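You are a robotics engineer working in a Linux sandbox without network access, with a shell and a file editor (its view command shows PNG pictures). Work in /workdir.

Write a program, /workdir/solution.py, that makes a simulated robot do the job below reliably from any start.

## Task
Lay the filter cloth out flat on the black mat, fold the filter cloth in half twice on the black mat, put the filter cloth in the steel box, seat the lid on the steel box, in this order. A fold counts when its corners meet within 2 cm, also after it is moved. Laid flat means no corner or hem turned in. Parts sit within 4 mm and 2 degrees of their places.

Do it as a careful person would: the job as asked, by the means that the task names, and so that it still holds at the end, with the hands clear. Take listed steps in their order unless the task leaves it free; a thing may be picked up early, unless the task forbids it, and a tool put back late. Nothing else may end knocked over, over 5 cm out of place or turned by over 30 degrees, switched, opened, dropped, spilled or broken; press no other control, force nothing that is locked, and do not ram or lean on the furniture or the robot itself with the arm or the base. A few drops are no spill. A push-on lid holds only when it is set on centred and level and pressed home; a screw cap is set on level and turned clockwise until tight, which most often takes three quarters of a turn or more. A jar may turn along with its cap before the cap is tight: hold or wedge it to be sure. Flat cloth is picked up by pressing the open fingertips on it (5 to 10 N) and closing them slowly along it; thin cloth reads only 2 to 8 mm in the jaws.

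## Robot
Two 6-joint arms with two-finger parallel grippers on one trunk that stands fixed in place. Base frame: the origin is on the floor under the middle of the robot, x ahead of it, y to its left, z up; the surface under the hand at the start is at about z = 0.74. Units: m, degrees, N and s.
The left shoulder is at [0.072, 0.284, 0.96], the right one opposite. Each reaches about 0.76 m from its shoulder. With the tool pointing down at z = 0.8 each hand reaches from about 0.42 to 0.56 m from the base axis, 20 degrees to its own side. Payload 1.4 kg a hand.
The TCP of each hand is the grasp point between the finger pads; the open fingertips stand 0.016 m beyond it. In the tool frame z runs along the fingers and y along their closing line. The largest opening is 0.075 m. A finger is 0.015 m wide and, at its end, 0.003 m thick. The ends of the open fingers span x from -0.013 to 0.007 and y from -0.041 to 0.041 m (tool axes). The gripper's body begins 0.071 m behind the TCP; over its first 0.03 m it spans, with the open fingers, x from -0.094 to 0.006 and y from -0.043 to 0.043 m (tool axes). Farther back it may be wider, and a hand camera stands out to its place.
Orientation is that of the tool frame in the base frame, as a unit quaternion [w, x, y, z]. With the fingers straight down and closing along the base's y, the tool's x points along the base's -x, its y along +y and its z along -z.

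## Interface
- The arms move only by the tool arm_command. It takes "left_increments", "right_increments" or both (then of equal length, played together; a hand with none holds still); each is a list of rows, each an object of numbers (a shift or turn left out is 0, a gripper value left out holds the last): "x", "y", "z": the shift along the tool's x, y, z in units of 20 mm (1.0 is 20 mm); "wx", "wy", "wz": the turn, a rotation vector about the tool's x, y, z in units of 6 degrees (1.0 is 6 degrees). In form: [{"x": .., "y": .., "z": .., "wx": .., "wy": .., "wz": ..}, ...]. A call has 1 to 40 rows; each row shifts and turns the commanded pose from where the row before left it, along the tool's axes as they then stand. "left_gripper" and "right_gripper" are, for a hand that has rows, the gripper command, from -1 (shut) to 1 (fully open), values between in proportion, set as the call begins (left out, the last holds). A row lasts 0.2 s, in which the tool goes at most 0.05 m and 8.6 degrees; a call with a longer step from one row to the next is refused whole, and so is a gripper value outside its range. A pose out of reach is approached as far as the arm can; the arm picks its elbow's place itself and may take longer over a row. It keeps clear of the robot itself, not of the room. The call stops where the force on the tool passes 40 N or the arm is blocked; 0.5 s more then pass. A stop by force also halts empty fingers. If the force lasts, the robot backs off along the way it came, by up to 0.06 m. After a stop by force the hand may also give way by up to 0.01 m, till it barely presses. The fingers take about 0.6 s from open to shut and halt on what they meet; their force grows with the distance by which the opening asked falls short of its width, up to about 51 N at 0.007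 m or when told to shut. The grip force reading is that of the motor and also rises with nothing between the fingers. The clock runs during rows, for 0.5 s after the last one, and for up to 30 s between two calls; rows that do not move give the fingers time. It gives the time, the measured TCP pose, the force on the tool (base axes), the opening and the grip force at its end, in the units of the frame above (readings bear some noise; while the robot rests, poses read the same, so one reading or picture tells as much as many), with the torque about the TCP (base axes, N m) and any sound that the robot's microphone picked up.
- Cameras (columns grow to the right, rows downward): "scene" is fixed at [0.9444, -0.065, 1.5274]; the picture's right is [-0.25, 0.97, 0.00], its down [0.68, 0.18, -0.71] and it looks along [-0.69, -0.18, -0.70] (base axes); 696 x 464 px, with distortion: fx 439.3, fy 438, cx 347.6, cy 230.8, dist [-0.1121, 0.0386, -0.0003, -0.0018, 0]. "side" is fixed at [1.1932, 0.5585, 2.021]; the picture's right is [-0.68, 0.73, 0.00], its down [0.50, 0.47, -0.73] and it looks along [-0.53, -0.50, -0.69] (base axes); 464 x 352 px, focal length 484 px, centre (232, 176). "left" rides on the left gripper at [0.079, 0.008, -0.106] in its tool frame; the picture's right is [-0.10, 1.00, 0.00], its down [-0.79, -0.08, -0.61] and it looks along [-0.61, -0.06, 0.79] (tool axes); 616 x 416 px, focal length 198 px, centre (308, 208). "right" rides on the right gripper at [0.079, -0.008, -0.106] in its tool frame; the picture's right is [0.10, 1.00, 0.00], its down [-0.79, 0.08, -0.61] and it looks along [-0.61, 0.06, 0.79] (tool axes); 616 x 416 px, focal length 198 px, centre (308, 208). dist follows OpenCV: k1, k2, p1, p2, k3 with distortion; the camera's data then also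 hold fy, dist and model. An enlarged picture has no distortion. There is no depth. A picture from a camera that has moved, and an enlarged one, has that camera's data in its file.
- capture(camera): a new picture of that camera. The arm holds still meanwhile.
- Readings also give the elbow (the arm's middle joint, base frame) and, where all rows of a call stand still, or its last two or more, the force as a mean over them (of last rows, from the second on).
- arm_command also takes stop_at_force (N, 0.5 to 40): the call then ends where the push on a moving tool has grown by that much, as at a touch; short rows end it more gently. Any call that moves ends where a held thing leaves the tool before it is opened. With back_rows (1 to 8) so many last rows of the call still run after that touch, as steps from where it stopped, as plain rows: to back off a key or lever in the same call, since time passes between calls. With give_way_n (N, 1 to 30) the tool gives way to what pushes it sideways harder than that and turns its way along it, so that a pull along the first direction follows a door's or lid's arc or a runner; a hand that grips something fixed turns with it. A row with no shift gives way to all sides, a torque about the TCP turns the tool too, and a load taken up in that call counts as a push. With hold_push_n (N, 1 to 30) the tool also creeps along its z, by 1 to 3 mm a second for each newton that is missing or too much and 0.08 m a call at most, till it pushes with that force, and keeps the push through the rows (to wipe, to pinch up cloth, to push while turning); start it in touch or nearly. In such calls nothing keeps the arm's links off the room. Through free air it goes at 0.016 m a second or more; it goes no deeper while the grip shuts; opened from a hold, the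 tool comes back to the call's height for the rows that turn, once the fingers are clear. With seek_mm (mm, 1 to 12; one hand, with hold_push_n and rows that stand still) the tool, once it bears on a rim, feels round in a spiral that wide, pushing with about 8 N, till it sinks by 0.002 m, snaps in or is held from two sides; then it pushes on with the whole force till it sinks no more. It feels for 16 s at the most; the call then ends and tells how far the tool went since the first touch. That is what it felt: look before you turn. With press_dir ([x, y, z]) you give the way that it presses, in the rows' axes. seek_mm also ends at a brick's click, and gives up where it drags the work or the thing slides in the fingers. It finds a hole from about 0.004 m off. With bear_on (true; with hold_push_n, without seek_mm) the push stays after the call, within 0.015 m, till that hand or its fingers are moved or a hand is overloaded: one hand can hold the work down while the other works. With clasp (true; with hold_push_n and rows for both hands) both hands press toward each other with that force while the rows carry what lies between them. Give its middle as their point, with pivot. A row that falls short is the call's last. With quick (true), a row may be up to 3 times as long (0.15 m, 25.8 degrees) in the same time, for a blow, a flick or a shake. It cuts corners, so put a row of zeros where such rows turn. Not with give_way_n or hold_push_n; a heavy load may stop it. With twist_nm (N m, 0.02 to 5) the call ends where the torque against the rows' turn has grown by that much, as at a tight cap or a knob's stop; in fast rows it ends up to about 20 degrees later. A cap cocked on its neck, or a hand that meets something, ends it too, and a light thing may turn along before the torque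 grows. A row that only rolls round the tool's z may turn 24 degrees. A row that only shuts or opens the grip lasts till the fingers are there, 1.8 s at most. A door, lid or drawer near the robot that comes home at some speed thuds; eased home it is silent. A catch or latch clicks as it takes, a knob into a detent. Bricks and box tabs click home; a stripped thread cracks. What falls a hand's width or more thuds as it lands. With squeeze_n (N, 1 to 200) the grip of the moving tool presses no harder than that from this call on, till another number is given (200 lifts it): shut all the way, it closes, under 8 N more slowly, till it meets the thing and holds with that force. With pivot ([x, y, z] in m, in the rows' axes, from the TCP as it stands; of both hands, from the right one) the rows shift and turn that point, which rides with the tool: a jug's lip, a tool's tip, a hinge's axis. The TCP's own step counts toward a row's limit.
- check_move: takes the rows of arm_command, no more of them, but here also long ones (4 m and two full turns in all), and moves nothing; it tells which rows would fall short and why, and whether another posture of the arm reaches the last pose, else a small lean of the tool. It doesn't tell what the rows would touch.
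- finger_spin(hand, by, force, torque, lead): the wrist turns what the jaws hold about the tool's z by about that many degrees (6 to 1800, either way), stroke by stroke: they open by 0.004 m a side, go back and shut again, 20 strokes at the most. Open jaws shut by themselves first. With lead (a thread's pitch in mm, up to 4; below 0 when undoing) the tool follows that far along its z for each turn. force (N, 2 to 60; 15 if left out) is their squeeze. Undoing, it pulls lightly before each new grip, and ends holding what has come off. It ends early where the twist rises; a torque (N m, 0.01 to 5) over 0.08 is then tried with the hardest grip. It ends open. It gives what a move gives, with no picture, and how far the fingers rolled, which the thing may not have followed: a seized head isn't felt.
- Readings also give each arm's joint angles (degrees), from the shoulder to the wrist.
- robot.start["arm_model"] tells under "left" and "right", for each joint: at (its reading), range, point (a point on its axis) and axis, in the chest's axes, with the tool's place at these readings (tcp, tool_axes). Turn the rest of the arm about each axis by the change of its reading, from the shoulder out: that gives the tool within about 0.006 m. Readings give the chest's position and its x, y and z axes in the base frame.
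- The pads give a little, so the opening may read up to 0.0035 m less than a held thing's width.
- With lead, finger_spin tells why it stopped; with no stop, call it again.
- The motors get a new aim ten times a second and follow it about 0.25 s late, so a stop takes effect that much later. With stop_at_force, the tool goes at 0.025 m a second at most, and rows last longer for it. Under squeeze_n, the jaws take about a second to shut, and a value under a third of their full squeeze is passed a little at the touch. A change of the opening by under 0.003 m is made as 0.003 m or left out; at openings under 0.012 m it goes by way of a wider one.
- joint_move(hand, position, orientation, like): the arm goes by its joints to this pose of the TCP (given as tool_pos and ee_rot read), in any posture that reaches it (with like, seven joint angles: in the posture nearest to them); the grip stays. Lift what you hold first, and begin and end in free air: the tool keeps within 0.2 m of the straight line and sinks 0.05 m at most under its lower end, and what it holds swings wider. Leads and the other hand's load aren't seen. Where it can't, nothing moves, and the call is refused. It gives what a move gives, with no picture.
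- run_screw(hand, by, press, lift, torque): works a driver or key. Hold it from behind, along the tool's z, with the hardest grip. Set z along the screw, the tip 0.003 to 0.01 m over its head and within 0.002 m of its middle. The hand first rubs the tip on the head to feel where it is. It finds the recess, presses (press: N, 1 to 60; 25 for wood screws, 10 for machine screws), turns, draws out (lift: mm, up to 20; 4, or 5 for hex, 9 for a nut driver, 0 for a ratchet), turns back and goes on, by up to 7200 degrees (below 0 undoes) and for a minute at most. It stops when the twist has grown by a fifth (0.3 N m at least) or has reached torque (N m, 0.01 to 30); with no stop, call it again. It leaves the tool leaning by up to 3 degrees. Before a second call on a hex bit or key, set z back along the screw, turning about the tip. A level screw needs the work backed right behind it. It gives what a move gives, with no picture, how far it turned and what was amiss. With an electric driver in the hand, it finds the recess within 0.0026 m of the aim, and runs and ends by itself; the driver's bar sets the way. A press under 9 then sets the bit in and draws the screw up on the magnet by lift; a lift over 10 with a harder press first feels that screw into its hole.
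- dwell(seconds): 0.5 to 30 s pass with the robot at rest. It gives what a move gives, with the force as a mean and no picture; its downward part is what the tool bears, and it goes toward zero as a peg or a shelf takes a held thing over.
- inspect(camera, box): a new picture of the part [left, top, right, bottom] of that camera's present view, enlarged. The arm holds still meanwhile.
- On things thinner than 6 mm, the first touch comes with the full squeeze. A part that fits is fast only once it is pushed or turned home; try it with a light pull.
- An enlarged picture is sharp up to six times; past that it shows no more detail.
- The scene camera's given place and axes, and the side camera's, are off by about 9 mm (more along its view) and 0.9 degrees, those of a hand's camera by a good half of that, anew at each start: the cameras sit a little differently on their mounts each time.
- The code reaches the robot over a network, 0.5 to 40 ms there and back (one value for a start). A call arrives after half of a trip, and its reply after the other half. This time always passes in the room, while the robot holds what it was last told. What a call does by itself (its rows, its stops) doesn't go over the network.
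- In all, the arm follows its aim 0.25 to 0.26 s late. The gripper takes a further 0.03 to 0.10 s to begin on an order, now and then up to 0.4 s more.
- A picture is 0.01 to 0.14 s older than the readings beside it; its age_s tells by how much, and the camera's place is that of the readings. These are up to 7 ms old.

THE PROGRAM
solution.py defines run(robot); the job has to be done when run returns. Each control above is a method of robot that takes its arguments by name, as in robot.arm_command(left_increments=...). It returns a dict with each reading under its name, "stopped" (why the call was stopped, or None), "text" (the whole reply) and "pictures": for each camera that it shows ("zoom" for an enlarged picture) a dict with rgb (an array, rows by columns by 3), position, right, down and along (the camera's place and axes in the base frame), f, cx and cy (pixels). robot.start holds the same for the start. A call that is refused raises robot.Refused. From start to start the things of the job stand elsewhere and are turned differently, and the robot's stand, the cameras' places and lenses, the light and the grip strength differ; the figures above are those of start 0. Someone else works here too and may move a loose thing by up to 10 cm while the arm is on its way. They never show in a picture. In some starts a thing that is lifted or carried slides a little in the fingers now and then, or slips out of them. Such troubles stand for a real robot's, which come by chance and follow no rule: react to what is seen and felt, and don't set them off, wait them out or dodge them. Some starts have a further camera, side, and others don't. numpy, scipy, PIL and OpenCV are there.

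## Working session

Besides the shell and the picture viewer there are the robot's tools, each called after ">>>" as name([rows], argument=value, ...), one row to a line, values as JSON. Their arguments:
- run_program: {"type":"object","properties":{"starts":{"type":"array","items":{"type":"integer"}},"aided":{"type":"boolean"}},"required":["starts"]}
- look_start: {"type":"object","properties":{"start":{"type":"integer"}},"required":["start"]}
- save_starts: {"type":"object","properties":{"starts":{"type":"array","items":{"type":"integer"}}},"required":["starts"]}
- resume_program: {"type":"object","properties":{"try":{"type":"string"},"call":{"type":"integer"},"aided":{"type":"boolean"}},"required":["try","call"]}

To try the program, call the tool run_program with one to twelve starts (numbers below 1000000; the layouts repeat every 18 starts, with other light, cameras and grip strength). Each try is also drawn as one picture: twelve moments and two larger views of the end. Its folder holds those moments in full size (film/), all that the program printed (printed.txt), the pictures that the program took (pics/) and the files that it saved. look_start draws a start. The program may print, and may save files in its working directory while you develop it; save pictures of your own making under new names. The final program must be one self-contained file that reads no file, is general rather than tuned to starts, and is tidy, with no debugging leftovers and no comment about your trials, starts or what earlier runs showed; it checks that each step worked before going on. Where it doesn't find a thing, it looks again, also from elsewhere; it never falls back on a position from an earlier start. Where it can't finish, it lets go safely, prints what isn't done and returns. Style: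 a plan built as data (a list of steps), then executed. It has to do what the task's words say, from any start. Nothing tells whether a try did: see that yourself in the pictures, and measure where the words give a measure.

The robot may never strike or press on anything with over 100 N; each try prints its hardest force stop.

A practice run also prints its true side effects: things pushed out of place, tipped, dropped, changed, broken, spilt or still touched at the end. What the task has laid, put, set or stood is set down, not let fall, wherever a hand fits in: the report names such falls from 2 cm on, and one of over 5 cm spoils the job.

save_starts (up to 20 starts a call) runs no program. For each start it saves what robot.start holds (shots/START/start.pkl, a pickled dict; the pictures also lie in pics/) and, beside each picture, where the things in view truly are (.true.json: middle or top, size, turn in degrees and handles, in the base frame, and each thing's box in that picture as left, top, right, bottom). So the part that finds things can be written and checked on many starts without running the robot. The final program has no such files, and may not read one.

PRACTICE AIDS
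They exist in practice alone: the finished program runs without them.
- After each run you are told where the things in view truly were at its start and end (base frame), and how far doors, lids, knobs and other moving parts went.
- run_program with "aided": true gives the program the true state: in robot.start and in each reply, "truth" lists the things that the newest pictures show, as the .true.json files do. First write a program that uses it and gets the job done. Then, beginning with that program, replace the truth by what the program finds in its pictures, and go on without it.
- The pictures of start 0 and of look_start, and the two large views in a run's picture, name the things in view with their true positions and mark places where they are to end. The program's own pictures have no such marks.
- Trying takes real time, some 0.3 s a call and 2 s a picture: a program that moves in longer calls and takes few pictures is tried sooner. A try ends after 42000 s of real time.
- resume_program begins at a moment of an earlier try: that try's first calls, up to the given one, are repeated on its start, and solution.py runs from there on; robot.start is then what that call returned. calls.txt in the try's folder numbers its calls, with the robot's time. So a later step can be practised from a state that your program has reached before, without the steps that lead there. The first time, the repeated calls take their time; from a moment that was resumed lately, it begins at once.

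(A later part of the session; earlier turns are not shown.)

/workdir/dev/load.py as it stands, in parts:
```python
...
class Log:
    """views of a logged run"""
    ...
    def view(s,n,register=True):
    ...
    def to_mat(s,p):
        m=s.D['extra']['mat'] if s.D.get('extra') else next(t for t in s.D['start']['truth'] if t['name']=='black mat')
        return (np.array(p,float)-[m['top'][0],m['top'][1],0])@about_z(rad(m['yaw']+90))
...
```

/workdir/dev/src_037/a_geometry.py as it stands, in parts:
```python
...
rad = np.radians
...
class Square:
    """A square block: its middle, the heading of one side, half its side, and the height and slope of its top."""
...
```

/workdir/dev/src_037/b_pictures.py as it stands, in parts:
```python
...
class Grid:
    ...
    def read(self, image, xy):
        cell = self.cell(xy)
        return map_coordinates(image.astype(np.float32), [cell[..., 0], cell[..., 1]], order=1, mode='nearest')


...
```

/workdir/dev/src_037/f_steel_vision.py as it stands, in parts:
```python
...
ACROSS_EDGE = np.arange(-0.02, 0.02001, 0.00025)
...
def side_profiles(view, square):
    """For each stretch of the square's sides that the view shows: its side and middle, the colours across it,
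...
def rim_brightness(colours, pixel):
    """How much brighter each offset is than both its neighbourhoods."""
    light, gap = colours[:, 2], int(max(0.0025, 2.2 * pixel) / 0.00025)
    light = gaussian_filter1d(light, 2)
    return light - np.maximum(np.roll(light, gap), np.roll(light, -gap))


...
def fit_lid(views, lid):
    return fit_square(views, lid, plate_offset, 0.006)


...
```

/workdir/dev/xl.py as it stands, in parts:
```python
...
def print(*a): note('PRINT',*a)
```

```bash
cd /workdir && cat src/f_steel_vision.py; grep -n -A60 "seat the lid on the box 1" runs/037_start102/notes.txt | cut -c1-260
```

```text
# ---------------------------------------------------------------- seeing the box and the lid

BOX_HALF, BOX_RIM = 0.1015, 0.048
LID_HALF, LID_ON_TABLE, LID_ON_BOX = 0.105, 0.008, 0.0515
KNOB_RADIUS, KNOB_MIDDLE, KNOB_TOP = 0.016, 0.018, 0.026
SEARCH_GRID = Grid((-0.38, -0.56), (0.40, 0.34), 0.003)
ACROSS_EDGE = np.arange(-0.02, 0.02001, 0.00025)


def mean_over(image, offsets):
    """For each cell of the search grid, the image's mean over these offsets from it."""
    cells = np.int32(np.round(offsets / SEARCH_GRID.step))
    reach = np.abs(cells).max()
    kernel = np.zeros((2 * reach + 1,) * 2, np.float32)
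    np.add.at(kernel, tuple((cells + reach).T), 1 / len(cells))
    return cv2.filter2D(image, -1, kernel, borderType=cv2.BORDER_CONSTANT)


def edge_field(views, height):
    """The edges that the views show at this height, as strength times the phase of twice their normal's heading."""
    total, weight = 0, 0.2
    for view in views:
        image = SEARCH_GRID.draw(view, view.logs, MAT_Z + height)
        usable = cv2.erode(np.float32(SEARCH_GRID.draw(view, ~view.hidden, MAT_Z + height) > 0.99), disc(1))
        slope = (cv2.Sobel(image, -1, 0, 1) + 1j * cv2.Sobel(image, -1, 1, 0)) / 4
        field = (slope ** 2).mean(-1)
        total = total + usable * np.clip((np.sqrt(np.abs(field)) - 0.1) / 0.15, 0, 1) * np.exp(1j * np.angle(field))
        weight = weight + usable
    return np.complex64(total / weight)


def search_square(views, half, height, yaws, bonus):
    """The square whose four sides best fit the edges in the views, with a bonus by place; and its score."""
    field, best = edge_field(views, height), (-np.inf,)
    along = np.linspace(-0.85, 0.85, 60)[:, None] * half
    for yaw in yaws:
        score = bonus
        for normal in (direction(yaw), direction(yaw + np.pi / 2)):
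            edges = np.maximum((field * np.exp(-2j * heading(normal))).real, 0).astype(np.float32)
            lines = np.sqrt(np.maximum(mean_over(edges, along * left_of(normal)), 0))
            shift = np.int32(np.round(half * normal / SEARCH_GRID.step))
            score = score + np.roll(lines, shift, (0, 1)) + np.roll(lines, -shift, (0, 1))
        cell = np.unravel_index(score.argmax(), score.shape)
        best = max(best, (score[cell], yaw, *SEARCH_GRID.place(cell)))
    return Square(best[2:], best[1], half, height), best[0]


def knob_likeness(views, height):
    """For each place, how much it looks like a black knob on a grey plate at this height."""
    ring = np.array([radius * direction(angle) for radius in (0.06, 0.085) for angle in np.arange(0, 6.2, 0.2)])
    total, weight = 0, 0.2
    for view in views:
        plate = mean_over(SEARCH_GRID.draw(view, view.logs[..., 1], MAT_Z + height), ring)
        grey = mean_over(SEARCH_GRID.draw(view, view.grey(), MAT_Z + height), ring)
        z = MAT_Z + height + KNOB_MIDDLE
        knob = cv2.blur(SEARCH_GRID.draw(view, view.logs[..., 1], z), (5, 5))
        usable = SEARCH_GRID.draw(view, ~view.hidden, z) > 0.99
        total, weight = total + usable * grey * np.clip((plate - knob) / 0.7, 0, 1), weight + usable
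    return total / weight


def side_profiles(view, square):
    """For each stretch of the square's sides that the view shows: its side and middle, the colours across it,
    the width of a pixel there, and how far outward it would seem to lie for each metre that it lay higher."""
    for side in range(4):
        normal = direction(square.yaw + side * np.pi / 2)
        for place in np.linspace(-0.68, 0.68, 5) * square.half:
            along = place + np.linspace(-0.014, 0.014, 9)[:, None, None]
            points = square.top(square.middle + along * left_of(normal) + (square.half + ACROSS_EDGE)[:, None] * normal)
            pixels, spot = view.project(points), points[4, len(ACROSS_EDGE) // 2]
            middle = pixels[:, len(ACROSS_EDGE) // 2]
            if view.inside(middle, 4).all() and not view.hidden[tuple(np.int32(middle).T[::-1])].any():
                colours = np.stack([view.sample(view.logs[..., c], pixels).mean(0) for c in range(3)], -1)
                span = abs(left_of(unit(middle[-1] - middle[0])) @ (pixels[4, -1] - pixels[4, 0]))
                ray = spot - view.place
                yield side, spot[:2], colours, np.ptp(ACROSS_EDGE) / span, ray[:2] @ normal / -ray[2]


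def rim_brightness(colours, pixel):
    """How much brighter each offset is than both its neighbourhoods."""
    light, gap = colours[:, 2], int(max(0.0025, 2.2 * pixel) / 0.00025)
    light = gaussian_filter1d(light, 2)
    return light - np.maximum(np.roll(light, gap), np.roll(light, -gap))


def rim_offset(colours, pixel, reach):
    brightness = rim_brightness(colours, pixel) * (np.abs(ACROSS_EDGE) < reach)
    return ACROSS_EDGE[brightness.argmax()] if brightness.max() > 0.06 else None


def plate_offset(colours, pixel, reach):
    """The first sharp change of colour on the way out from a plain plate."""
    gap = int(max(0.0005, pixel) / 0.00025)
    change = norm(np.roll(colours, -gap, 0) - np.roll(colours, gap, 0), axis=1) * (np.abs(ACROSS_EDGE) < reach)
    peaks = (change > max(0.4 * change.max(), 0.12)) & (change >= np.roll(change, -1))
    return ACROSS_EDGE[peaks.argmax()] if peaks.any() else None


def fit_square(views, square, offset_in, play=0.0005):
    """The square moved onto the edges that the views show near its sides, its top free by so much; else None."""
    freedom = np.diag([0.02, 0.02, 0.2, 0.0007, play, 4 * play, 4 * play]) ** 2
    for reach in (0.011, 0.005):
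        found = [(side, *(spot - square.middle), offset_in(colours, pixel, reach), pixel, shift)
                 for view in views for side, spot, colours, pixel, shift in side_profiles(view, square)]
        count, found = len(found), np.array([row for row in found if row[3] is not None]).reshape(-1, 6)
        side, x, y, offset, pixel, shift = found.T
        if len(set(side % 2)) < 2 or len(found) < 6:
            return None
        normal, noise = direction(square.yaw + side * np.pi / 2), 0.0005 + pixel / 2
        slopes = np.c_[normal.T, x * normal[1] - y * normal[0], np.ones(len(side)), shift, shift * x, shift * y]
        change = robust_fit(lambda trial: (slopes @ trial - offset) / noise, freedom, np.zeros(7), 1.0)[0]
        square = Square(square.middle + change[:2], square.yaw + change[2], square.half, square.height + change[4],
                        square.slope + change[5:])
    fits = np.abs(slopes @ change - offset) < 2 * noise
    return square if fits.sum() > 0.5 * count else None


def fit_lid(views, lid):
    return fit_square(views, lid, plate_offset, 0.006)


def fit_box(views, box):
    return fit_square(views, Square(box.middle, box.yaw, BOX_HALF, BOX_RIM), rim_offset)


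def find_lid(views):
    """The lid on the table or on the box; where it lies askew, a square of no size under its knob."""
    heights = np.linspace(LID_ON_TABLE, LID_ON_BOX, 7)
    maps = np.array([knob_likeness(views, height) for height in heights])
    note('knob', maps.max((1, 2)))
    if maps.max() < 0.35:
        return None
    level, *cell = np.argwhere(maps > 0.9 * maps.max()).T
    knob = SEARCH_GRID.place(np.median(cell, 1))
    near = 2.0 * (norm(SEARCH_GRID.xy - knob, axis=-1) < 0.025)
    found = [search_square(views, LID_HALF, height, rad(np.arange(0, 90, 3)), near) for height in heights[[0, -1]]]
    fits = [fit_lid(views, square) for square, _ in sorted(found, key=lambda pair: -pair[1])]
    return next((lid for lid in fits if lid and norm(lid.middle - knob) < 0.02),
                Square(knob, 0.0, 0.0, heights[level].mean()))


def find_box(views, lid):
    """The open box, which does not stand where the lid lies."""
    taken = np.float32(norm(SEARCH_GRID.xy - lid.middle, axis=-1) < LID_HALF) if lid else 0
    square, score = search_square(views, BOX_HALF, BOX_RIM, rad(np.arange(-45, 45, 3)), -2 * taken)
    note('box score', float(score))
    return fit_box(views, square) if score > 2.6 else None


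def rim_shows(view, lid):
    """Whether a view from above shows the box's bright rim outside some side of the lid."""
    ridges = [[], [], [], []]
    for side, _, colours, pixel, _ in side_profiles(view, lid):
        grey = colours[:, 0] - colours[:, 1] - view.white[0] < 0.13
        ridges[side].append((rim_brightness(colours, pixel) * grey * (np.abs(ACROSS_EDGE - 0.01) < 0.0075)).max())
    note('   ridges', *[float(np.median(side)) if len(side) > 2 else None for side in ridges])
    return any(len(side) > 2 and np.median(side) > 0.25 for side in ridges)


def hide(views, lid):
    """Mark in the views what the lid covers."""
    for view in views:
        outline = view.project(lid.top(Square(lid.middle, lid.yaw, lid.half + 0.005).corners()))
        view.hidden = cv2.fillConvexPoly(np.uint8(view.hidden), np.int32(outline), 1) > 0
    return views
145:[357 396s] #### seat the lid on the box 1
146-[357 396s] knob tilt 32
147-[363 401s]    before grip | true-box [287. -18.] -13.0d z-44.0 tilt 0 | thought [ 0.3 -0.8] 0.1d z-0.6 sl[-0.2 -0.4] | seen [ 0.2 -1.2] 0.2d z-0.3 sl[ 0.3 -0.3]
148-[374 412s]    carried | true-box [189.  -1.] 0.0d z25.0 tilt 0 | thought [ 1.6 -2.4] 0.1d z-0.1 sl[-0.1 -0.2] | seen [-0.  -0.9] -0.2d z-0.5 sl[0.6 0.1]
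149-[374 412s]    beside [-0.2 -1.2] 0.1d z0.5 sl[-0.  0.]
150-[379 415s]    carried | true-box [0. 1.] 0.0d z30.0 tilt 0 | thought [ 0.3 -2. ] 0.1d z-1.8 sl[-0.1 -0.1] | seen [ 0.5 -2.3] 0.1d z1.2 sl[-0.6 -0.2]
151-[379 415s]    under lid [ 0.3 -1. ] 0.0d z0.5 sl[-0.   0.1]
152-[384 420s]    unloaded | true-box [-2.  3.] 0.0d z6.0 tilt 0 | thought [ 0.1 -2.7] -0.0d z-0.3 sl[0.5 0.3] | aim [-3, 2] box [-100, -317]
153-[386 421s]    drawn 2.5 | true-box [-3. -1.] 0.0d z4.0 tilt 2 | thought [ 1.9 -4.2] -0.2d z0.4 sl[ 0.5 -0.8] | aim [-3, 2] box [-100, -317]
154-[388 423s]    drawn 3.5 | true-box [-2. -1.] 0.0d z4.0 tilt 2 | thought [ 1.6 -3.8] -0.2d z1.1 sl[ 0.7 -0.9] | aim [-3, 3] box [-100, -318]
155-[390 424s]    drawn 4.2 | true-box [ 1. -8.] 0.0d z6.0 tilt 3 | thought [ 1.9 -4.2] 0.1d z1.0 sl[ 1.8 -2.9] | aim [-4, 5] box [-99, -320]
156-[398 431s] == area 0.0000 open 0.250 top 0.769 [[-192, -388, 18], [-185, -384, 9], [-190, -380, 10], [-181, -386, 19]] D [6, 11, 11, 11, 12, 14]
157-[398 431s] knob [516, 476, 584, 939, 952, 952, 952]
158-[408 441s]    END | true-box [-2. -8.] 0.0d z0.0 tilt 0 | thought [ 0.6 -1.6] 0.5d z0.3 sl[ 0.3 -0.5] | seen [ 0.4 -0.9] 0.5d z0.1 sl[ 0.1 -0.4]
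159-[408 441s]    ridges None None None None
160-[408 441s]    ridges 0.000 None 0.000 0.001
161-[408 441s] LEFT UNDONE []
```

```bash
cd /workdir && grep -l "seat the lid on the box 1" runs/*/notes.txt | tr '\n' ' '; echo; for r in $(grep -l "unloaded" runs/0[23]*/notes.txt); do echo $r; grep -E "unloaded|drawn [0-9]|END|ridges|seat the lid" $r | sed -E 's/\| seen.*//; s/^\[[0-9]+ //; s/ sl\[[^]]*\]//' | cut -c1-130; done | tail -150
```

```text
runs/020_start1/notes.txt runs/020_start13/notes.txt runs/033_start31/notes.txt runs/033_start33/notes.txt runs/033_start35/notes.txt runs/035_start61/notes.txt runs/035_start62/notes.txt runs/035_start66/notes.txt runs/035_start68/notes.txt runs/036_start76/notes.txt runs/036_start84/notes.txt runs/036_start88/notes.txt runs/037_start102/notes.txt runs/037_start103/notes.txt runs/037_start116/notes.txt runs/037_start95/notes.txt runs/037_start98/notes.txt 
364s]    drawn 5 | true-box [ 1. -1.] 0.0d z4.0 tilt 2 | thought [ 2.6 -3.5] -0.4d z1.5 | aim [-7, 7] box [-96, -322]
380s]    END | true-box [-2.  0.] 0.0d z0.0 tilt 0 | thought [ 0.8 -0.3] -0.1d z-0.7 
380s]    ridges None None None None
380s]    ridges 0.000 None 0.000 0.000
runs/033_start35/notes.txt
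355s] #### seat the lid on the box 1
378s]    unloaded | true-box [-3.  3.] 0.0d z6.0 tilt 1 | thought [ 0.  -2.8] -0.2d z-0.9 | aim [-4, 0] box [-100, -317]
379s]    drawn 2.5 | true-box [-1.  1.] 0.0d z3.0 tilt 2 | thought [ 0.2 -5.8] -1.1d z-0.2 | aim [-4, 0] box [-100, -317]
380s]    drawn 3.5 | true-box [ 2. -1.] 0.0d z4.0 tilt 1 | thought [ 1.  -6.5] -0.9d z1.3 | aim [-4, 1] box [-100, -318]
382s]    drawn 4.2 | true-box [ 2. -2.] 0.0d z5.0 tilt 2 | thought [ 1.4 -6. ] -0.8d z1.3 | aim [-5, 2] box [-99, -319]
398s]    END | true-box [ 1. -2.] 0.0d z0.0 tilt 0 | thought [ 0.4 -2. ] 0.1d z0.7 
398s]    ridges None None None None
398s]    ridges 0.000 None 0.000 0.000
runs/035_start61/notes.txt
464s] #### seat the lid on the box 1
487s]    unloaded | true-box [-2.  3.] 1.0d z6.0 tilt 1 | thought [-0.5 -2. ] -0.6d z-1.1 | aim [-3, 1] box [-101, -319]
488s]    drawn 2.5 | true-box [0. 1.] 1.0d z3.0 tilt 2 | thought [-0.1 -4.4] -1.1d z-1.3 | aim [-3, 1] box [-101, -319]
490s]    drawn 3.5 | true-box [ 2. -2.] 0.0d z4.0 tilt 1 | thought [ 0.8 -3.9] -1.3d z-0.0 | aim [-4, 2] box [-100, -320]
491s]    drawn 4.2 | true-box [ 2. -1.] 0.0d z4.0 tilt 2 | thought [ 1.5 -3.9] -1.4d z0.6 | aim [-5, 4] box [-99, -322]
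493s]    drawn 5 | true-box [ 2. -6.] 0.0d z5.0 tilt 3 | thought [ 1.5 -4. ] -1.7d z0.8 | aim [-8, 4] box [-96, -322]
508s]    END | true-box [ 1. -5.] 0.0d z3.0 tilt 2 | thought [ 0.1 -0.7] 0.2d z0.3 
508s] LEFT UNDONE ['seat the lid on the box']
runs/035_start62/notes.txt
344s] #### seat the lid on the box 1
368s]    unloaded | true-box [-2.  4.] 0.0d z6.0 tilt 0 | thought [-0.6 -1.3] 0.2d z-0.2 | aim [-3, 2] box [-100, -317]
370s]    drawn 2.5 | true-box [ 1. -2.] 0.0d z0.0 tilt 0 | thought [ 0.8 -2.5] -0.6d z0.9 | aim [-3, 2] box [-100, -317]
371s]    drawn 3.5 | true-box [ 2. -2.] 0.0d z0.0 tilt 0 | thought [ 1. -3.] -0.7d z1.4 | aim [-3, 3] box [-100, -318]
373s]    drawn 4.2 | true-box [ 1. -2.] 0.0d z0.0 tilt 0 | thought [ 1.4 -2.8] -0.8d z1.4 | aim [-5, 5] box [-98, -320]
390s]    END | true-box [ 1. -2.] 0.0d z0.0 tilt 0 | thought [ 0.1 -1.4] -0.3d z1.4 
390s]    ridges None None None None
390s]    ridges 0.000 None 0.000 0.000
runs/035_start66/notes.txt
415s] #### seat the lid on the box 1
441s]    unloaded | true-box [-1.  4.] 0.0d z3.0 tilt 2 | thought [-1. -2.] -0.6d z-1.4 | aim [-3, 2] box [-100, -317]
443s]    drawn 2.5 | true-box [0. 1.] -1.0d z4.0 tilt 1 | thought [ 0.5 -4. ] -0.0d z-1.3 | aim [-3, 2] box [-100, -317]
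444s]    drawn 3.5 | true-box [ 1. -1.] 0.0d z3.0 tilt 1 | thought [ 1.2 -4.4] -0.9d z-0.3 | aim [-3, 3] box [-100, -318]
445s]    drawn 4.2 | true-box [ 1. -1.] 0.0d z4.0 tilt 1 | thought [ 1.  -4.8] -1.1d z-0.2 | aim [-5, 5] box [-98, -320]
447s]    drawn 5 | true-box [ 1. -1.] 0.0d z5.0 tilt 1 | thought [ 1.5 -4.6] -0.4d z0.1 | aim [-8, 9] box [-95, -324]
464s]    END | true-box [-2. -1.] 0.0d z0.0 tilt 0 | thought [ 0.5 -1.2] 0.0d z0.8 
464s]    ridges None None None None
464s]    ridges 0.000 None 0.000 0.000
runs/035_start68/notes.txt
392s] #### seat the lid on the box 1
416s]    unloaded | true-box [0. 3.] 1.0d z3.0 tilt 2 | thought [-0.7 -1.7] -0.9d z-0.8 | aim [-3, 2] box [-100, -317]
418s]    drawn 2.5 | true-box [0. 3.] 1.0d z3.0 tilt 2 | thought [ 0.6 -3.1] -0.9d z-0.3 | aim [-3, 2] box [-100, -317]
419s]    drawn 3.5 | true-box [ 2. -1.] 0.0d z3.0 tilt 1 | thought [ 0.5 -3.2] -0.3d z-0.5 | aim [-5, 4] box [-98, -319]
421s]    drawn 4.2 | true-box [ 2. -2.] 0.0d z4.0 tilt 2 | thought [ 2.2 -2.7] -0.1d z0.2 | aim [-8, 6] box [-95, -321]
436s]    END | true-box [ 0. -1.] 0.0d z0.0 tilt 0 | thought [-0.1 -1.2] 0.4d z0.2 
436s]    ridges None None None None
436s]    ridges 0.000 None 0.000 0.000
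runs/036_start76/notes.txt
408s] #### seat the lid on the box 1
421s] PRINT seat the lid on the box: the lid is not in the hand
429s] #### seat the lid on the box 2
453s]    unloaded | true-box [ 5. -2.] 1.0d z6.0 tilt 1 | thought [0.3 1.2] -0.4d z-1.6 | aim [3, -3] box [-100, -318]
454s]    drawn 2.5 | true-box [ 5. -1.] 1.0d z6.0 tilt 2 | thought [-1.   0.8] -0.3d z-2.7 | aim [3, -3] box [-100, -318]
455s]    drawn 3.5 | true-box [ 5. -1.] 1.0d z6.0 tilt 2 | thought [-0.8  1.7] -0.3d z-2.7 | aim [3, -3] box [-100, -318]
457s]    drawn 4.2 | true-box [ 5. -1.] 1.0d z6.0 tilt 2 | thought [-0.8  1.7] -0.3d z-2.7 | aim [3, -3] box [-100, -318]
458s]    drawn 5 | true-box [-1.  2.] 0.0d z0.0 tilt 0 | thought [-3.8  1.4] 0.8d z-5.4 | aim [5, -6] box [-102, -315]
475s]    END | true-box [-1.  2.] 0.0d z0.0 tilt 0 | thought [ 0.1 -0.5] 0.2d z0.7 
475s]    ridges None None None None
475s]    ridges 0.000 None 0.000 0.000
runs/036_start84/notes.txt
355s] #### seat the lid on the box 1
380s]    unloaded | true-box [-1.  4.] 0.0d z3.0 tilt 2 | thought [-1.3 -4.4] -0.3d z-0.8 | aim [-4, 1] box [-100, -317]
382s]    drawn 2.5 | true-box [1. 3.] 0.0d z3.0 tilt 2 | thought [-1.  -5.3] -0.3d z-0.7 | aim [-4, 1] box [-100, -317]
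383s]    drawn 3.5 | true-box [ 2. -2.] 0.0d z3.0 tilt 1 | thought [-0.3 -4.8] -0.6d z0.6 | aim [-4, 2] box [-100, -318]
384s]    drawn 4.2 | true-box [ 1. -1.] 0.0d z3.0 tilt 1 | thought [ 0.4 -5.2] -0.8d z0.9 | aim [-5, 4] box [-99, -320]
386s]    drawn 5 | true-box [ 1. -1.] 0.0d z5.0 tilt 2 | thought [ 0.5 -4.7] -0.0d z0.8 | aim [-9, 8] box [-95, -324]
403s]    END | true-box [-1. -1.] 0.0d z0.0 tilt 0 | thought [-0.5 -1.7] -0.0d z0.2 
403s]    ridges None None None None
403s]    ridges 0.000 None 0.000 0.000
runs/036_start88/notes.txt
361s] #### seat the lid on the box 1
383s]    unloaded | true-box [-1.  2.] 0.0d z1.0 tilt 0 | thought [-1.2  1.3] -0.6d z-2.4 | aim [-2, 2] box [-101, -317]
384s]    drawn 2.5 | true-box [ 0. -1.] 0.0d z1.0 tilt 1 | thought [-0.6 -1.1] -1.5d z-0.8 | aim [-2, 2] box [-101, -317]
386s]    drawn 3.5 | true-box [ 1. -1.] 0.0d z2.0 tilt 1 | thought [ 0.1 -2. ] -1.3d z-0.8 | aim [-2, 3] box [-101, -318]
387s]    drawn 4.2 | true-box [ 1. -1.] 0.0d z2.0 tilt 1 | thought [ 0.2 -1. ] -1.2d z-1.2 | aim [-3, 4] box [-100, -319]
388s]    drawn 5 | true-box [ 1. -4.] 0.0d z4.0 tilt 2 | thought [ 1.6 -1.7] -1.6d z-0.1 | aim [-5, 6] box [-98, -321]
405s]    END | true-box [ 1. -4.] 1.0d z3.0 tilt 2 | thought [ 0.2 -0.8] -0.4d z-0.1 
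405s] #### seat the lid on the box 2
428s]    unloaded | true-box [ 3. -4.] 0.0d z6.0 tilt 1 | thought [-1.2  1.2] 0.4d z-3.6 | aim [3, -3] box [-98, -321]
430s]    drawn 2.5 | true-box [ 3. -4.] 0.0d z6.0 tilt 2 | thought [-2.5  3.4] 0.5d z-3.9 | aim [3, -3] box [-98, -321]
431s]    drawn 3.5 | true-box [ 2. -3.] 0.0d z6.0 tilt 2 | thought [-3.1  3.1] 0.6d z-4.8 | aim [3, -3] box [-98, -321]
433s]    drawn 4.2 | true-box [-2.  1.] 0.0d z0.0 tilt 0 | thought [-3.   3.6] 1.2d z-1.7 | aim [13, -8] box [-108, -316]
447s]    END | true-box [-2.  1.] 0.0d z0.0 tilt 0 | thought [0.6 0.4] 0.3d z0.8 
447s]    ridges None None None None
447s]    ridges 0.000 None 0.000 0.000
runs/037_start102/notes.txt
396s] #### seat the lid on the box 1
420s]    unloaded | true-box [-2.  3.] 0.0d z6.0 tilt 0 | thought [ 0.1 -2.7] -0.0d z-0.3 | aim [-3, 2] box [-100, -317]
421s]    drawn 2.5 | true-box [-3. -1.] 0.0d z4.0 tilt 2 | thought [ 1.9 -4.2] -0.2d z0.4 | aim [-3, 2] box [-100, -317]
423s]    drawn 3.5 | true-box [-2. -1.] 0.0d z4.0 tilt 2 | thought [ 1.6 -3.8] -0.2d z1.1 | aim [-3, 3] box [-100, -318]
424s]    drawn 4.2 | true-box [ 1. -8.] 0.0d z6.0 tilt 3 | thought [ 1.9 -4.2] 0.1d z1.0 | aim [-4, 5] box [-99, -320]
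441s]    END | true-box [-2. -8.] 0.0d z0.0 tilt 0 | thought [ 0.6 -1.6] 0.5d z0.3 
441s]    ridges None None None None
441s]    ridges 0.000 None 0.000 0.001
runs/037_start103/notes.txt
260s] #### seat the lid on the box 1
272s] PRINT seat the lid on the box: the lid is not in the hand
279s] #### seat the lid on the box 2
308s]    unloaded | true-box [ 6. -6.] 0.0d z6.0 tilt 0 | thought [-1.5 -0. ] -0.0d z-2.6 | aim [2, -4] box [-100, -317]
309s]    drawn 2.5 | true-box [ 6. -6.] 0.0d z6.0 tilt 1 | thought [-2.   1.6] 0.3d z-2.9 | aim [2, -4] box [-100, -317]
310s]    drawn 3.5 | true-box [ 6. -5.] 0.0d z6.0 tilt 1 | thought [-1.7  1. ] 0.3d z-2.4 | aim [2, -4] box [-100, -317]
312s]    drawn 4.2 | true-box [ 6. -5.] 0.0d z6.0 tilt 1 | thought [-2.1  1.1] 0.3d z-2.6 | aim [2, -4] box [-100, -317]
313s]    drawn 5 | true-box [ 6. -5.] 0.0d z6.0 tilt 1 | thought [-2.4  1.1] 0.3d z-3.1 | aim [2, -4] box [-100, -317]
314s]    drawn 6 | true-box [ 6. -5.] 0.0d z6.0 tilt 2 | thought [-3.1  2.4] 0.5d z-3.3 | aim [2, -4] box [-100, -317]
332s]    END | true-box [ 5. -4.] 0.0d z6.0 tilt 3 | thought [ 0.8 -1.7] 0.1d z0.7 
332s] #### seat the lid on the box 3
357s]    unloaded | true-box [-4. -5.] 0.0d z6.0 tilt 0 | thought [-1.1  0.1] -0.1d z-1.4 | aim [-3, -4] box [-100, -317]
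358s]    drawn 2.5 | true-box [-4. -5.] 0.0d z6.0 tilt 0 | thought [-0.2  1.6] -0.0d z-0.9 | aim [-3, -4] box [-100, -317]
359s]    drawn 3.5 | true-box [8. 4.] 2.0d z6.0 tilt 3 | thought [1.  1.5] -1.9d z0.1 | aim [-3, -4] box [-100, -317]
374s]    END | true-box [10.  4.] 1.0d z3.0 tilt 2 | thought [ 0.6 -0.3] 0.0d z1.1 
374s] #### seat the lid on the box 4
401s]    unloaded | true-box [3. 1.] 0.0d z3.0 tilt 2 | thought [-0.5 -1.9] -0.5d z-0.6 | aim [2, 1] box [-100, -317]
402s]    drawn 2.5 | true-box [3. 1.] 0.0d z3.0 tilt 2 | thought [-2.  -2.4] -0.6d z-0.6 | aim [2, 1] box [-100, -317]
404s]    drawn 3.5 | true-box [3. 0.] 0.0d z3.0 tilt 2 | thought [-3.  -1.7] -0.5d z-0.6 | aim [2, 1] box [-100, -317]
406s]    drawn 4.2 | true-box [-1. -2.] 0.0d z0.0 tilt 0 | thought [-4.1 -2.6] -0.8d z-1.3 | aim [6, 2] box [-104, -318]
407s]    drawn 5 | true-box [-1. -1.] 0.0d z0.0 tilt 0 | thought [-4.2 -2.8] -0.9d z-0.7 | aim [11, 6] box [-109, -322]
421s]    END | true-box [-1. -1.] 0.0d z0.0 tilt 0 | thought [15.1 -1.9] 0.2d z2.0 
421s]    ridges None None None None
421s]    ridges 0.000 None 0.000 0.000
runs/037_start116/notes.txt
391s] #### seat the lid on the box 1
417s]    unloaded | true-box [-5.  3.] 0.0d z6.0 tilt 0 | thought [-0.5 -1.9] -0.5d z-0.6 | aim [-3, 2] box [-100, -317]
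418s]    drawn 2.5 | true-box [-3.  0.] -1.0d z4.0 tilt 1 | thought [ 0.8 -4. ] 0.0d z-0.6 | aim [-3, 2] box [-100, -317]
420s]    drawn 3.5 | true-box [ 1. -2.] 0.0d z5.0 tilt 1 | thought [ 0.2 -3.7] -1.2d z-0.7 | aim [-3, 4] box [-100, -319]
422s]    drawn 4.2 | true-box [ 1. -2.] 0.0d z5.0 tilt 1 | thought [ 1.3 -4. ] -1.3d z0.2 | aim [-4, 6] box [-99, -321]
439s]    END | true-box [ 0. -2.] 0.0d z0.0 tilt 0 | thought [ 0.4 -1.1] -0.4d z1.2 
439s]    ridges None None None None
439s]    ridges 0.000 None 0.000 0.000
runs/037_start95/notes.txt
425s] #### seat the lid on the box 1
452s]    unloaded | true-box [-3.  3.] 1.0d z6.0 tilt 0 | thought [0.5 0.7] -0.3d z-0.9 | aim [-3, 2] box [-61, -309]
453s]    drawn 2.5 | true-box [-2. -1.] -0.0d z2.0 tilt 0 | thought [ 1.9 -3.1] -0.1d z-0.4 | aim [-3, 2] box [-61, -309]
454s]    drawn 3.5 | true-box [-1. -1.] -0.0d z3.0 tilt 0 | thought [ 1.4 -3.6] -0.0d z-1.3 | aim [-3, 2] box [-61, -309]
456s]    drawn 4.2 | true-box [ 0. -1.] -0.0d z3.0 tilt 0 | thought [ 1.1 -4.3] 0.0d z-0.9 | aim [-3, 3] box [-61, -310]
457s]    drawn 5 | true-box [ 1. -1.] -0.0d z5.0 tilt 1 | thought [ 2.4 -4.3] -0.1d z-0.5 | aim [-4, 5] box [-60, -312]
476s]    END | true-box [-2. -2.] -0.0d z0.0 tilt 0 | thought [-0.1 -1.3] 0.1d z0.5 
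476s]    ridges None None None None
476s]    ridges 0.000 0.008 0.000 0.000
runs/037_start98/notes.txt
268s] #### seat the lid on the box 1
293s]    unloaded | true-box [-2.  3.] -1.0d z6.0 tilt 0 | thought [-0.5 -0.2] 0.4d z-0.0 | aim [-3, 2] box [-100, -317]
295s]    drawn 2.5 | true-box [ 0. -2.] 0.0d z0.0 tilt 0 | thought [ 1.1 -2.7] -1.2d z0.5 | aim [-3, 2] box [-100, -317]
296s]    drawn 3.5 | true-box [ 2. -1.] 0.0d z0.0 tilt 0 | thought [ 0.6 -3.5] -1.3d z1.4 | aim [-3, 4] box [-100, -319]
298s]    drawn 4.2 | true-box [ 1. -2.] 0.0d z0.0 tilt 0 | thought [ 0.9 -2.6] -1.5d z1.3 | aim [-5, 6] box [-98, -321]
315s]    END | true-box [ 2. -1.] 0.0d z0.0 tilt 0 | thought [-0.5 -0.8] -0.5d z0.5 
315s]    ridges None None None None
315s]    ridges 0.000 None 0.000 0.000
```

```bash
cd /workdir && ls runs/037_start102/pics | tail -24 | tr '\n' ' '; cat dev/xl.py; cat dev/sh2.py; sed -n 56,100p dev/harness.py
```

```text
432_left.json 432_left.png 433_right.json 433_right.png 434_zoom.json 434_zoom.png 435_zoom.json 435_zoom.png 437_right.json 437_right.png 438_zoom.json 438_zoom.png 440_right.json 440_right.png 441_zoom.json 441_zoom.png 442_zoom.json 442_zoom.png 443_zoom.json 443_zoom.png 444_left.json 444_left.png 445_zoom.json 445_zoom.png LIDS=np.array([[0.263, -0.644], [0.659, -0.388], [0.683, -0.403], [0.705, -0.352], [0.706, -0.343], [0.647, -0.348], [0.618, -0.231], [0.623, -0.29], [0.678, -0.251], [0.73, -0.211], [0.639, -0.254], [0.581, -0.254], [0.667, -0.355], [0.643, -0.302], [0.608, -0.395], [0.644, -0.39], [0.686, -0.363], [0.642, -0.254]])
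def layout(spy):
    t=spy.thing('steel lid'); return int(norm(LIDS-t['centre'][:2],axis=1).argmin())
def last_truth(spy,name):
    return next((t for e in spy.log[::-1] for t in e['reply'].get('truth') or [] if t['name']==name),None) or next(t for t in spy.start['truth'] if t['name']==name)
def true_square(spy,name,half=.103,height=.048):
    t=last_truth(spy,name); return Square(to_mat(spy,t['centre']),rad(t['yaw']-spy.mat['yaw']),half,height)
VARIANT=dict(wide=.03,long=.035,fill=.8,swing=0)
def fresh_truth(name):
    spy=SPY[0]
    for cam in (None,'scene','left','right'):
        if cam: spy.capture(camera=cam)
        for e in spy.log[::-1]:
            if e['name'] not in('capture','inspect'): break
            t=next((t for t in e['reply'].get('truth') or [] if t['name']==name),None)
            if t: return t
    return last_truth(spy,name)
def dq(s,T): return 'None' if s is None else f'{((s.middle-T.middle)*1e3).round(1)} {np.degrees(wrap(s.yaw-T.yaw,np.pi/2)):.1f}d z{(s.height-T.height)*1e3:.1f} sl{np.degrees(s.slope).round(1)}'
def true_lid():
    spy=SPY[0]; t=fresh_truth('steel lid'); s=Square(to_mat(spy,t['centre']),rad(t['yaw']-spy.mat['yaw']),.105,t['centre'][2]-.801+.0515); s.t=t; return s
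def stage_lid(tag,a,b=None,aim=None):
    spy=SPY[0]
    if not spy.truth: return note('  ',tag,a.middle,None if b is None else dq(b,a))
    T=true_lid(); B=true_square(spy,'steel box'); B.height=.0515
    note('  ',tag,'| true-box',dq(T,B).split(' sl')[0],'tilt',T.t['tilt'],'| thought',dq(a,T),*(['| aim',aim-B.middle,'box',B.middle] if aim is not None else ['| seen',dq(b,T)]))
def stage_box(tag,b):
    if SPY[0].truth: note('  ',tag,dq(b,true_square(SPY[0],'steel box')))
    else: note('  ',tag,b and b.middle)
def stage_things(job):
    spy=SPY[0]
    if not spy.truth: return note('   things',job.lid.middle,job.lid.height,job.box.middle)
    L=true_lid(); B=true_square(spy,'steel box')
    if max(norm(job.lid.middle-L.middle),norm(job.box.middle-B.middle),abs(job.lid.height-L.height))>.003 or not job.lid.half: note('   THINGS lid',dq(job.lid,L),job.lid.half,'box',dq(job.box,B))
def print(*a): note('PRINT',*a)
# sh2.py cols w run:n,a-b ... raw pictures from several runs (non-picture calls are skipped)
exec(open('/workdir/dev/load.py').read())
cols,w=int(sys.argv[1]),int(sys.argv[2]); ims=[]; L={}
for a in sys.argv[3:]:
    run,ns=a.split(':'); G=L.setdefault(run,Log(run))
    for n in [k for p in ns.split(',') for k in range(int(p.split('-')[0]),int(p.split('-')[-1])+1)]:
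        if not G.by[n]['reply'].get('pictures'): continue
        p=next(iter(G.by[n]['reply']['pictures'].values())); im=cv2.imdecode(np.frombuffer(p['rgb'],np.uint8),1)[:,:,::-1].copy()
        im=cv2.resize(im,(w,int(w*im.shape[0]/im.shape[1])),interpolation=cv2.INTER_AREA)[:int(w*.7)]
        cv2.putText(im,f"{run[4:]} {n} {G.by[n]['args']['camera']}",(4,16),0,.55,(0,255,255),2); ims.append(im)
sheet(ims,cols)
def to_mat(spy, p):
    m = spy.mat; p = np.array(p, float)
    return (p - [m['top'][0], m['top'][1], 0]) @ about_z(rad(m['yaw'] + 90))
SPY = []
def note(*a):
    with open('notes.txt', 'a') as f: builtins.print(f'[{SPY[0].n} {SPY[0].t:.0f}s]' if SPY else '', *[(x * 1e3).round().astype(int).tolist() if isinstance(x, np.ndarray) else f'{x:.3f}' if isinstance(x, float) else x for x in a], file=f)
def say(spy, *a): note(*a)
def stage(tag, scoops=None, margin=None):
    spy = SPY[0]; rig = spy.rig; n0 = spy.n
    if scoops:
        if margin: rig.fixed_views([s.hand.tip for s in scoops], margin)
        elif spy.truth: [spy.inspect(camera=s.hand.name,box=[238,140,378,234]) for s in scoops]
    T = next((t for e in spy.log[::-1][:(spy.n - n0 if scoops else 7)] for t in e['reply'].get('truth') or [] if t['name'] == 'filter cloth'), None)
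    if T is None: return note('==', tag, *[f'w{s.hand.width * 1e4:.0f}' for s in scoops or []])
    C = to_mat(spy, T['own_corners'])
    if not scoops: return note('==', tag, 'open', T['lies_open'], 'top', T['top_z'], C - [0, 0, MAT_Z], 'D', np.sort([norm(C[i] - C[j]) for i in range(4) for j in range(i)]))
    if margin:
        a, b = [s.hand.tip for s in scoops]; u = unit(np.r_[(a - b)[:2], 0]); F = np.array([np.cross(u, UP), u, UP]).T; m = (a + b) / 2
        L = (C - [m[0], m[1], MAT_Z]) @ F
        return note('  ', tag, 'tips z', np.array([a[2], b[2]]) - MAT_Z, 'span', norm(a - b), 'w', [round(s.hand.width * 1e4) for s in scoops], 'corners(fwd,left,z)', L[np.lexsort((L[:, 0], L[:, 1] < 0))], 'D', np.sort([norm(C[i] - C[j]) for i in range(4) for j in range(i)]))
    out = []
    for s in scoops:
        t, A = s.hand.pose(); k = np.argsort(norm(C - t, axis=1))[:s.layers]
        out += [f'{s.hand.name[0]} w{s.hand.width * 1e4:.0f} z{(t[2] - MAT_Z) * 1e3:.0f} pinch {(s.pinch - s.xy) @ s.inward * 1e3:.0f} tool', (C[k] - t) @ A]
    note('  ', tag, *out)
def run(robot):
    spy, rig, resumed = dev_rig(robot); SPY[:] = [spy]
    try: experiment(spy, rig, resumed)
    except Exception:
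        import traceback; note(traceback.format_exc())
    spy.save()
```

```bash
cd /workdir && python3 - <<'E'
import cv2,numpy as np
ims=[cv2.resize(cv2.imread(f'runs/037_start102/pics/{n}.png'),(500,340)) for n in ('437_right','438_zoom','440_right','441_zoom','442_zoom','445_zoom')]
cv2.imwrite('dev/t.png',np.vstack([np.hstack(ims[:3]),np.hstack(ims[3:])]))
E
```

```text
(no output)
```

View /workdir/dev/t.png

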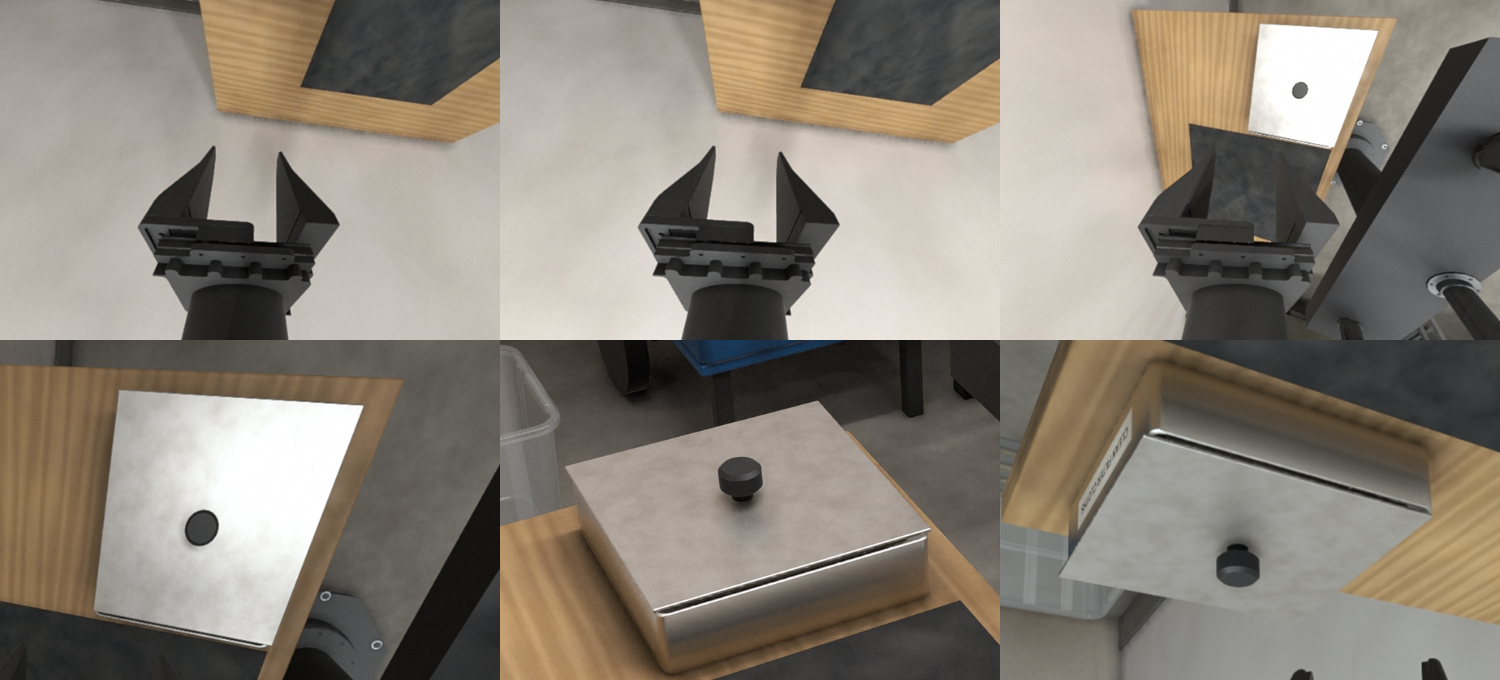

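```bash
cd /workdir && cat dev/load.py; cat > dev/an89.py <<'E'
exec(open('/workdir/dev/load.py').read())
import re
for run in sys.argv[1:]:
    G=Log(run)
    for l in open(f'/workdir/runs/{run}/notes.txt'):
        m=re.match(r'\[(\d+) .*END \| true-box (\[.*?\]) \S+ (\S+)',l)
        if not m: continue
        n=int(m[1]); ns=[k for k in range(n-9,n+1) if k in G.by and G.by[k]['name']=='inspect' and G.by[k]['args']['camera']=='right']
        v=G.view(ns[-1]); t=next(t for e in [G.by[k] for k in range(ns[-1],0,-1) if k in G.by] for t in e['reply'].get('truth') or [] if t['name']=='steel lid')
        lid=Square(G.to_mat(t['centre'])[:2],rad(t['yaw']-G.mat['yaw']),.105,.0515)
        v.hidden=np.zeros(v.rgb.shape[:2],bool); lid2=fit_lid([v],lid) or lid
        R=[[],[],[],[]]
        for side,_,colours,pixel,_ in side_profiles(v,lid2):
            grey=colours[:,0]-colours[:,1]-v.white[0]<.13
            R[side].append((rim_brightness(colours,pixel)*grey*(np.abs(ACROSS_EDGE-.01)<.0075)).max())
        print(run,m[2],m[3],'yaw',round(np.degrees(lid2.yaw)),[np.round(np.median(r),2) if r else None for r in R],(lid2.middle-lid.middle).round(4))
E
python3 dev/an89.py 037_start102 037_start103 037_start116 037_start95 037_start98 036_start76 2>&1 | tail -20
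```

```text
import sys,pickle,json,time,glob
for f in sorted(glob.glob('/workdir/src/[a-y]_*.py')): exec(compile(open(f).read(),f,'exec'))
np.set_printoptions(precision=3,suppress=True,linewidth=200)
class Log:
    """views of a logged run"""
    def __init__(s,name):
        s.D=pickle.load(open(f'/workdir/runs/{name}/log.pkl','rb')); s.log=s.D['log']; s.by={e['n']:e for e in s.log}
    def survey(s,n):
        k=min(k for k in s.D['states'] if k>=n); sv=Survey.__new__(Survey); sv.__dict__.update(pickle.loads(s.D['states'][k]['survey'])); sv.fixed={k:{**v,'rgb':np.zeros(v['rgb'],np.uint8)} for k,v in getattr(sv,'fixed',{}).items()}; return sv
    def pics(s): return [(e['n'],e['name'],e['args']['camera']) for e in s.log if e['name'] in('capture','inspect')]
    def view(s,n,register=True):
        e=s.by[n]; cam=e['args']['camera']; p=dict(next(iter(e['reply']['pictures'].values())))
        p['rgb']=cv2.imdecode(np.frombuffer(p['rgb'],np.uint8),1)[:,:,::-1]
        sv=s.survey(n); v=sv.view(cam,p)
        if cam in HANDS and register:
            if e['name']=='capture': v.registered=sv.register(v)
            else:
                m=max(k for k,nm,c in s.pics() if k<n and nm=='capture' and c==cam); w=s.view(m); v.place,v.axes=w.place,w.axes
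        v.hidden=s.rig(n,sv).hidden(v)
        return v
    def rig(s,n,sv=None):
        st=dict(s.D['start'])
        for e in s.log:
            if e['n']<=n: st.update({k:v for k,v in e['reply'].items() if k.startswith(('left_','right_'))})
        r=type('R',(),dict(start=st)); return Rig(r,sv or s.survey(n))
    def looks(s):
        'groups of pictures taken without a move between'
        out=[];cur=[]
        for e in s.log:
            if e['name'] in('capture','inspect'): cur.append(e['n'])
            elif cur: out.append(cur);cur=[]
        return out+([cur] if cur else [])
    def rounds(s):
        return [ns for ns in s.looks() if s.by[ns[0]]['name']=='inspect' and s.by[ns[-1]]['name']=='capture' and len(ns)>=3]
    def corners(s,ns):
        T=next((t for t in map(s.truth,ns) if t),None); return None if T is None else s.to_mat(T['own_corners'])
    def truth(s,n,name='filter cloth'):
        T=s.by[n]['reply'].get('truth') or []; return next((t for t in T if t['name']==name),None)
    def to_mat(s,p):
        m=s.D['extra']['mat'] if s.D.get('extra') else next(t for t in s.D['start']['truth'] if t['name']=='black mat')
        return (np.array(p,float)-[m['top'][0],m['top'][1],0])@about_z(rad(m['yaw']+90))
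def sheet(ims,cols,out='/workdir/dev/t.png',w=None):
    if w: ims=[cv2.resize(i,(w,int(round(w*i.shape[0]/i.shape[1]))),interpolation=cv2.INTER_AREA) for i in ims]
    H=max(i.shape[0] for i in ims); W=max(i.shape[1] for i in ims)
    ims=[np.pad(i,((0,H-i.shape[0]),(0,W-i.shape[1]),(0,0))) for i in ims]
    while len(ims)%cols: ims.append(np.zeros_like(ims[0]))
    cv2.imwrite(out,np.vstack([np.hstack(ims[k:k+cols]) for k in range(0,len(ims),cols)])[:,:,::-1])
def top(v,o=None,C=None,low=(-.26,-.24),high=(.24,.46),cs=True):
    g=TABLE_GRID; im=np.ascontiguousarray(g.draw(v,v.rgb,MAT_Z+.001).astype(np.uint8))
    P=lambda p:tuple(int(round(k)) for k in g.cell(p)[::-1])
    if o is not None and len(o.points):
        cv2.polylines(im,[np.int32(np.round(g.cell(o.points)[:,::-1]))],True,(0,255,0),1)
        for c in (o.corners if cs else []):
            cv2.line(im,P(c.xy),P(c.xy+.02*c.inward),(0,255,255),1); cv2.putText(im,f'{c.doubt:.0f}',P(c.xy-.015*c.inward),0,.45,(255,255,0) if c.doubt<4 else (0,200,255))
    if C is not None:
        for i,p in enumerate(C): cv2.circle(im,P(p),4,(255,0,0),1)
    a,b=g.cell(low).astype(int),g.cell(high).astype(int)
    return np.ascontiguousarray(im[a[0]:b[0],a[1]:b[1]])
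Traceback (most recent call last):
  File "/workdir/dev/an89.py", line 10, in <module>
    lid=Square(G.to_mat(t['centre'])[:2],rad(t['yaw']-G.mat['yaw']),.105,.0515)
                                                      ^^^^^
AttributeError: 'Log' object has no attribute 'mat'
```

```bash
cd /workdir && sed -i "s/G.mat\['yaw'\]/G.D['extra']['mat']['yaw']/" dev/an89.py && python3 dev/an89.py 037_start102 037_start103 037_start116 037_start95 037_start98 036_start76 036_start84 036_start88 035_start62 035_start66 035_start68 2>&1 | tail -20; grep -n "def clear_of_gripper" -A14 src/b_pictures.py
```

```text
037_start102 [-2. -8.] z0.0 yaw -1 [np.float32(0.0), np.float32(0.57), np.float32(0.0), np.float32(0.0)] [-0. -0.]
037_start103 [ 5. -4.] z6.0 yaw 0 [np.float32(0.0), np.float32(0.0), np.float32(0.0), np.float32(0.0)] [ 0.002 -0.002]
037_start103 [10.  4.] z3.0 yaw 1 [np.float32(0.0), np.float32(0.01), np.float32(0.65), np.float32(0.0)] [-0.  0.]
037_start103 [-1. -1.] z0.0 yaw 0 [np.float32(0.0), np.float32(0.01), np.float32(0.0), np.float32(0.0)] [-0.    -0.001]
037_start116 [ 0. -2.] z0.0 yaw 0 [np.float32(0.0), np.float32(0.01), np.float32(0.0), np.float32(0.0)] [ 0.    -0.001]
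037_start95 [-2. -2.] z0.0 yaw -3 [np.float32(0.0), np.float32(0.01), np.float32(0.0), np.float32(0.0)] [-0. -0.]
037_start98 [ 2. -1.] z0.0 yaw 0 [np.float32(0.0), np.float32(0.0), np.float32(0.0), np.float32(0.0)] [-0.001 -0.   ]
036_start76 [-1.  2.] z0.0 yaw 0 [np.float32(0.0), np.float32(0.0), np.float32(0.0), np.float32(0.0)] [-0.001 -0.001]
036_start84 [-1. -1.] z0.0 yaw -1 [np.float32(0.0), np.float32(0.0), np.float32(0.0), np.float32(0.0)] [-0.001  0.   ]
036_start88 [ 1. -4.] z3.0 yaw 0 [np.float32(0.0), np.float32(0.0), np.float32(0.0), np.float32(0.0)] [-0.  0.]
036_start88 [-2.  1.] z0.0 yaw 0 [np.float32(0.0), np.float32(0.01), np.float32(0.0), np.float32(0.0)] [-0.     0.001]
035_start62 [ 1. -2.] z0.0 yaw 0 [np.float32(0.0), np.float32(0.01), np.float32(0.0), np.float32(0.0)] [-0. -0.]
035_start66 [-2. -1.] z0.0 yaw -1 [np.float32(0.0), np.float32(0.0), np.float32(0.0), np.float32(0.0)] [0. 0.]
035_start68 [ 0. -1.] z0.0 yaw 0 [np.float32(0.0), np.float32(0.01), np.float32(0.0), np.float32(0.0)] [-0.001 -0.   ]
69:    def clear_of_gripper(self):
70-        """False where a hand camera may see its own gripper."""
71-        mask = np.ones(self.rgb.shape[:2], np.uint8)
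72-        if self.q is not None:
73-            cv2.fillPoly(mask, [np.int32(GRIPPER_OUTLINE * self.focal + self.centre)], 0)
74-        return mask > 0
75-
76-
77-class Grid:
78-    """A raster on a level plane; rows run along x and columns along y."""
79-
80-    def __init__(self, low, high, step):
81-        self.low, self.step = np.array(low, float), step
82-        self.xy = np.stack(np.meshgrid(*[np.arange(a, b, step) for a, b in zip(low, high)], indexing='ij'), -1)
83-
```

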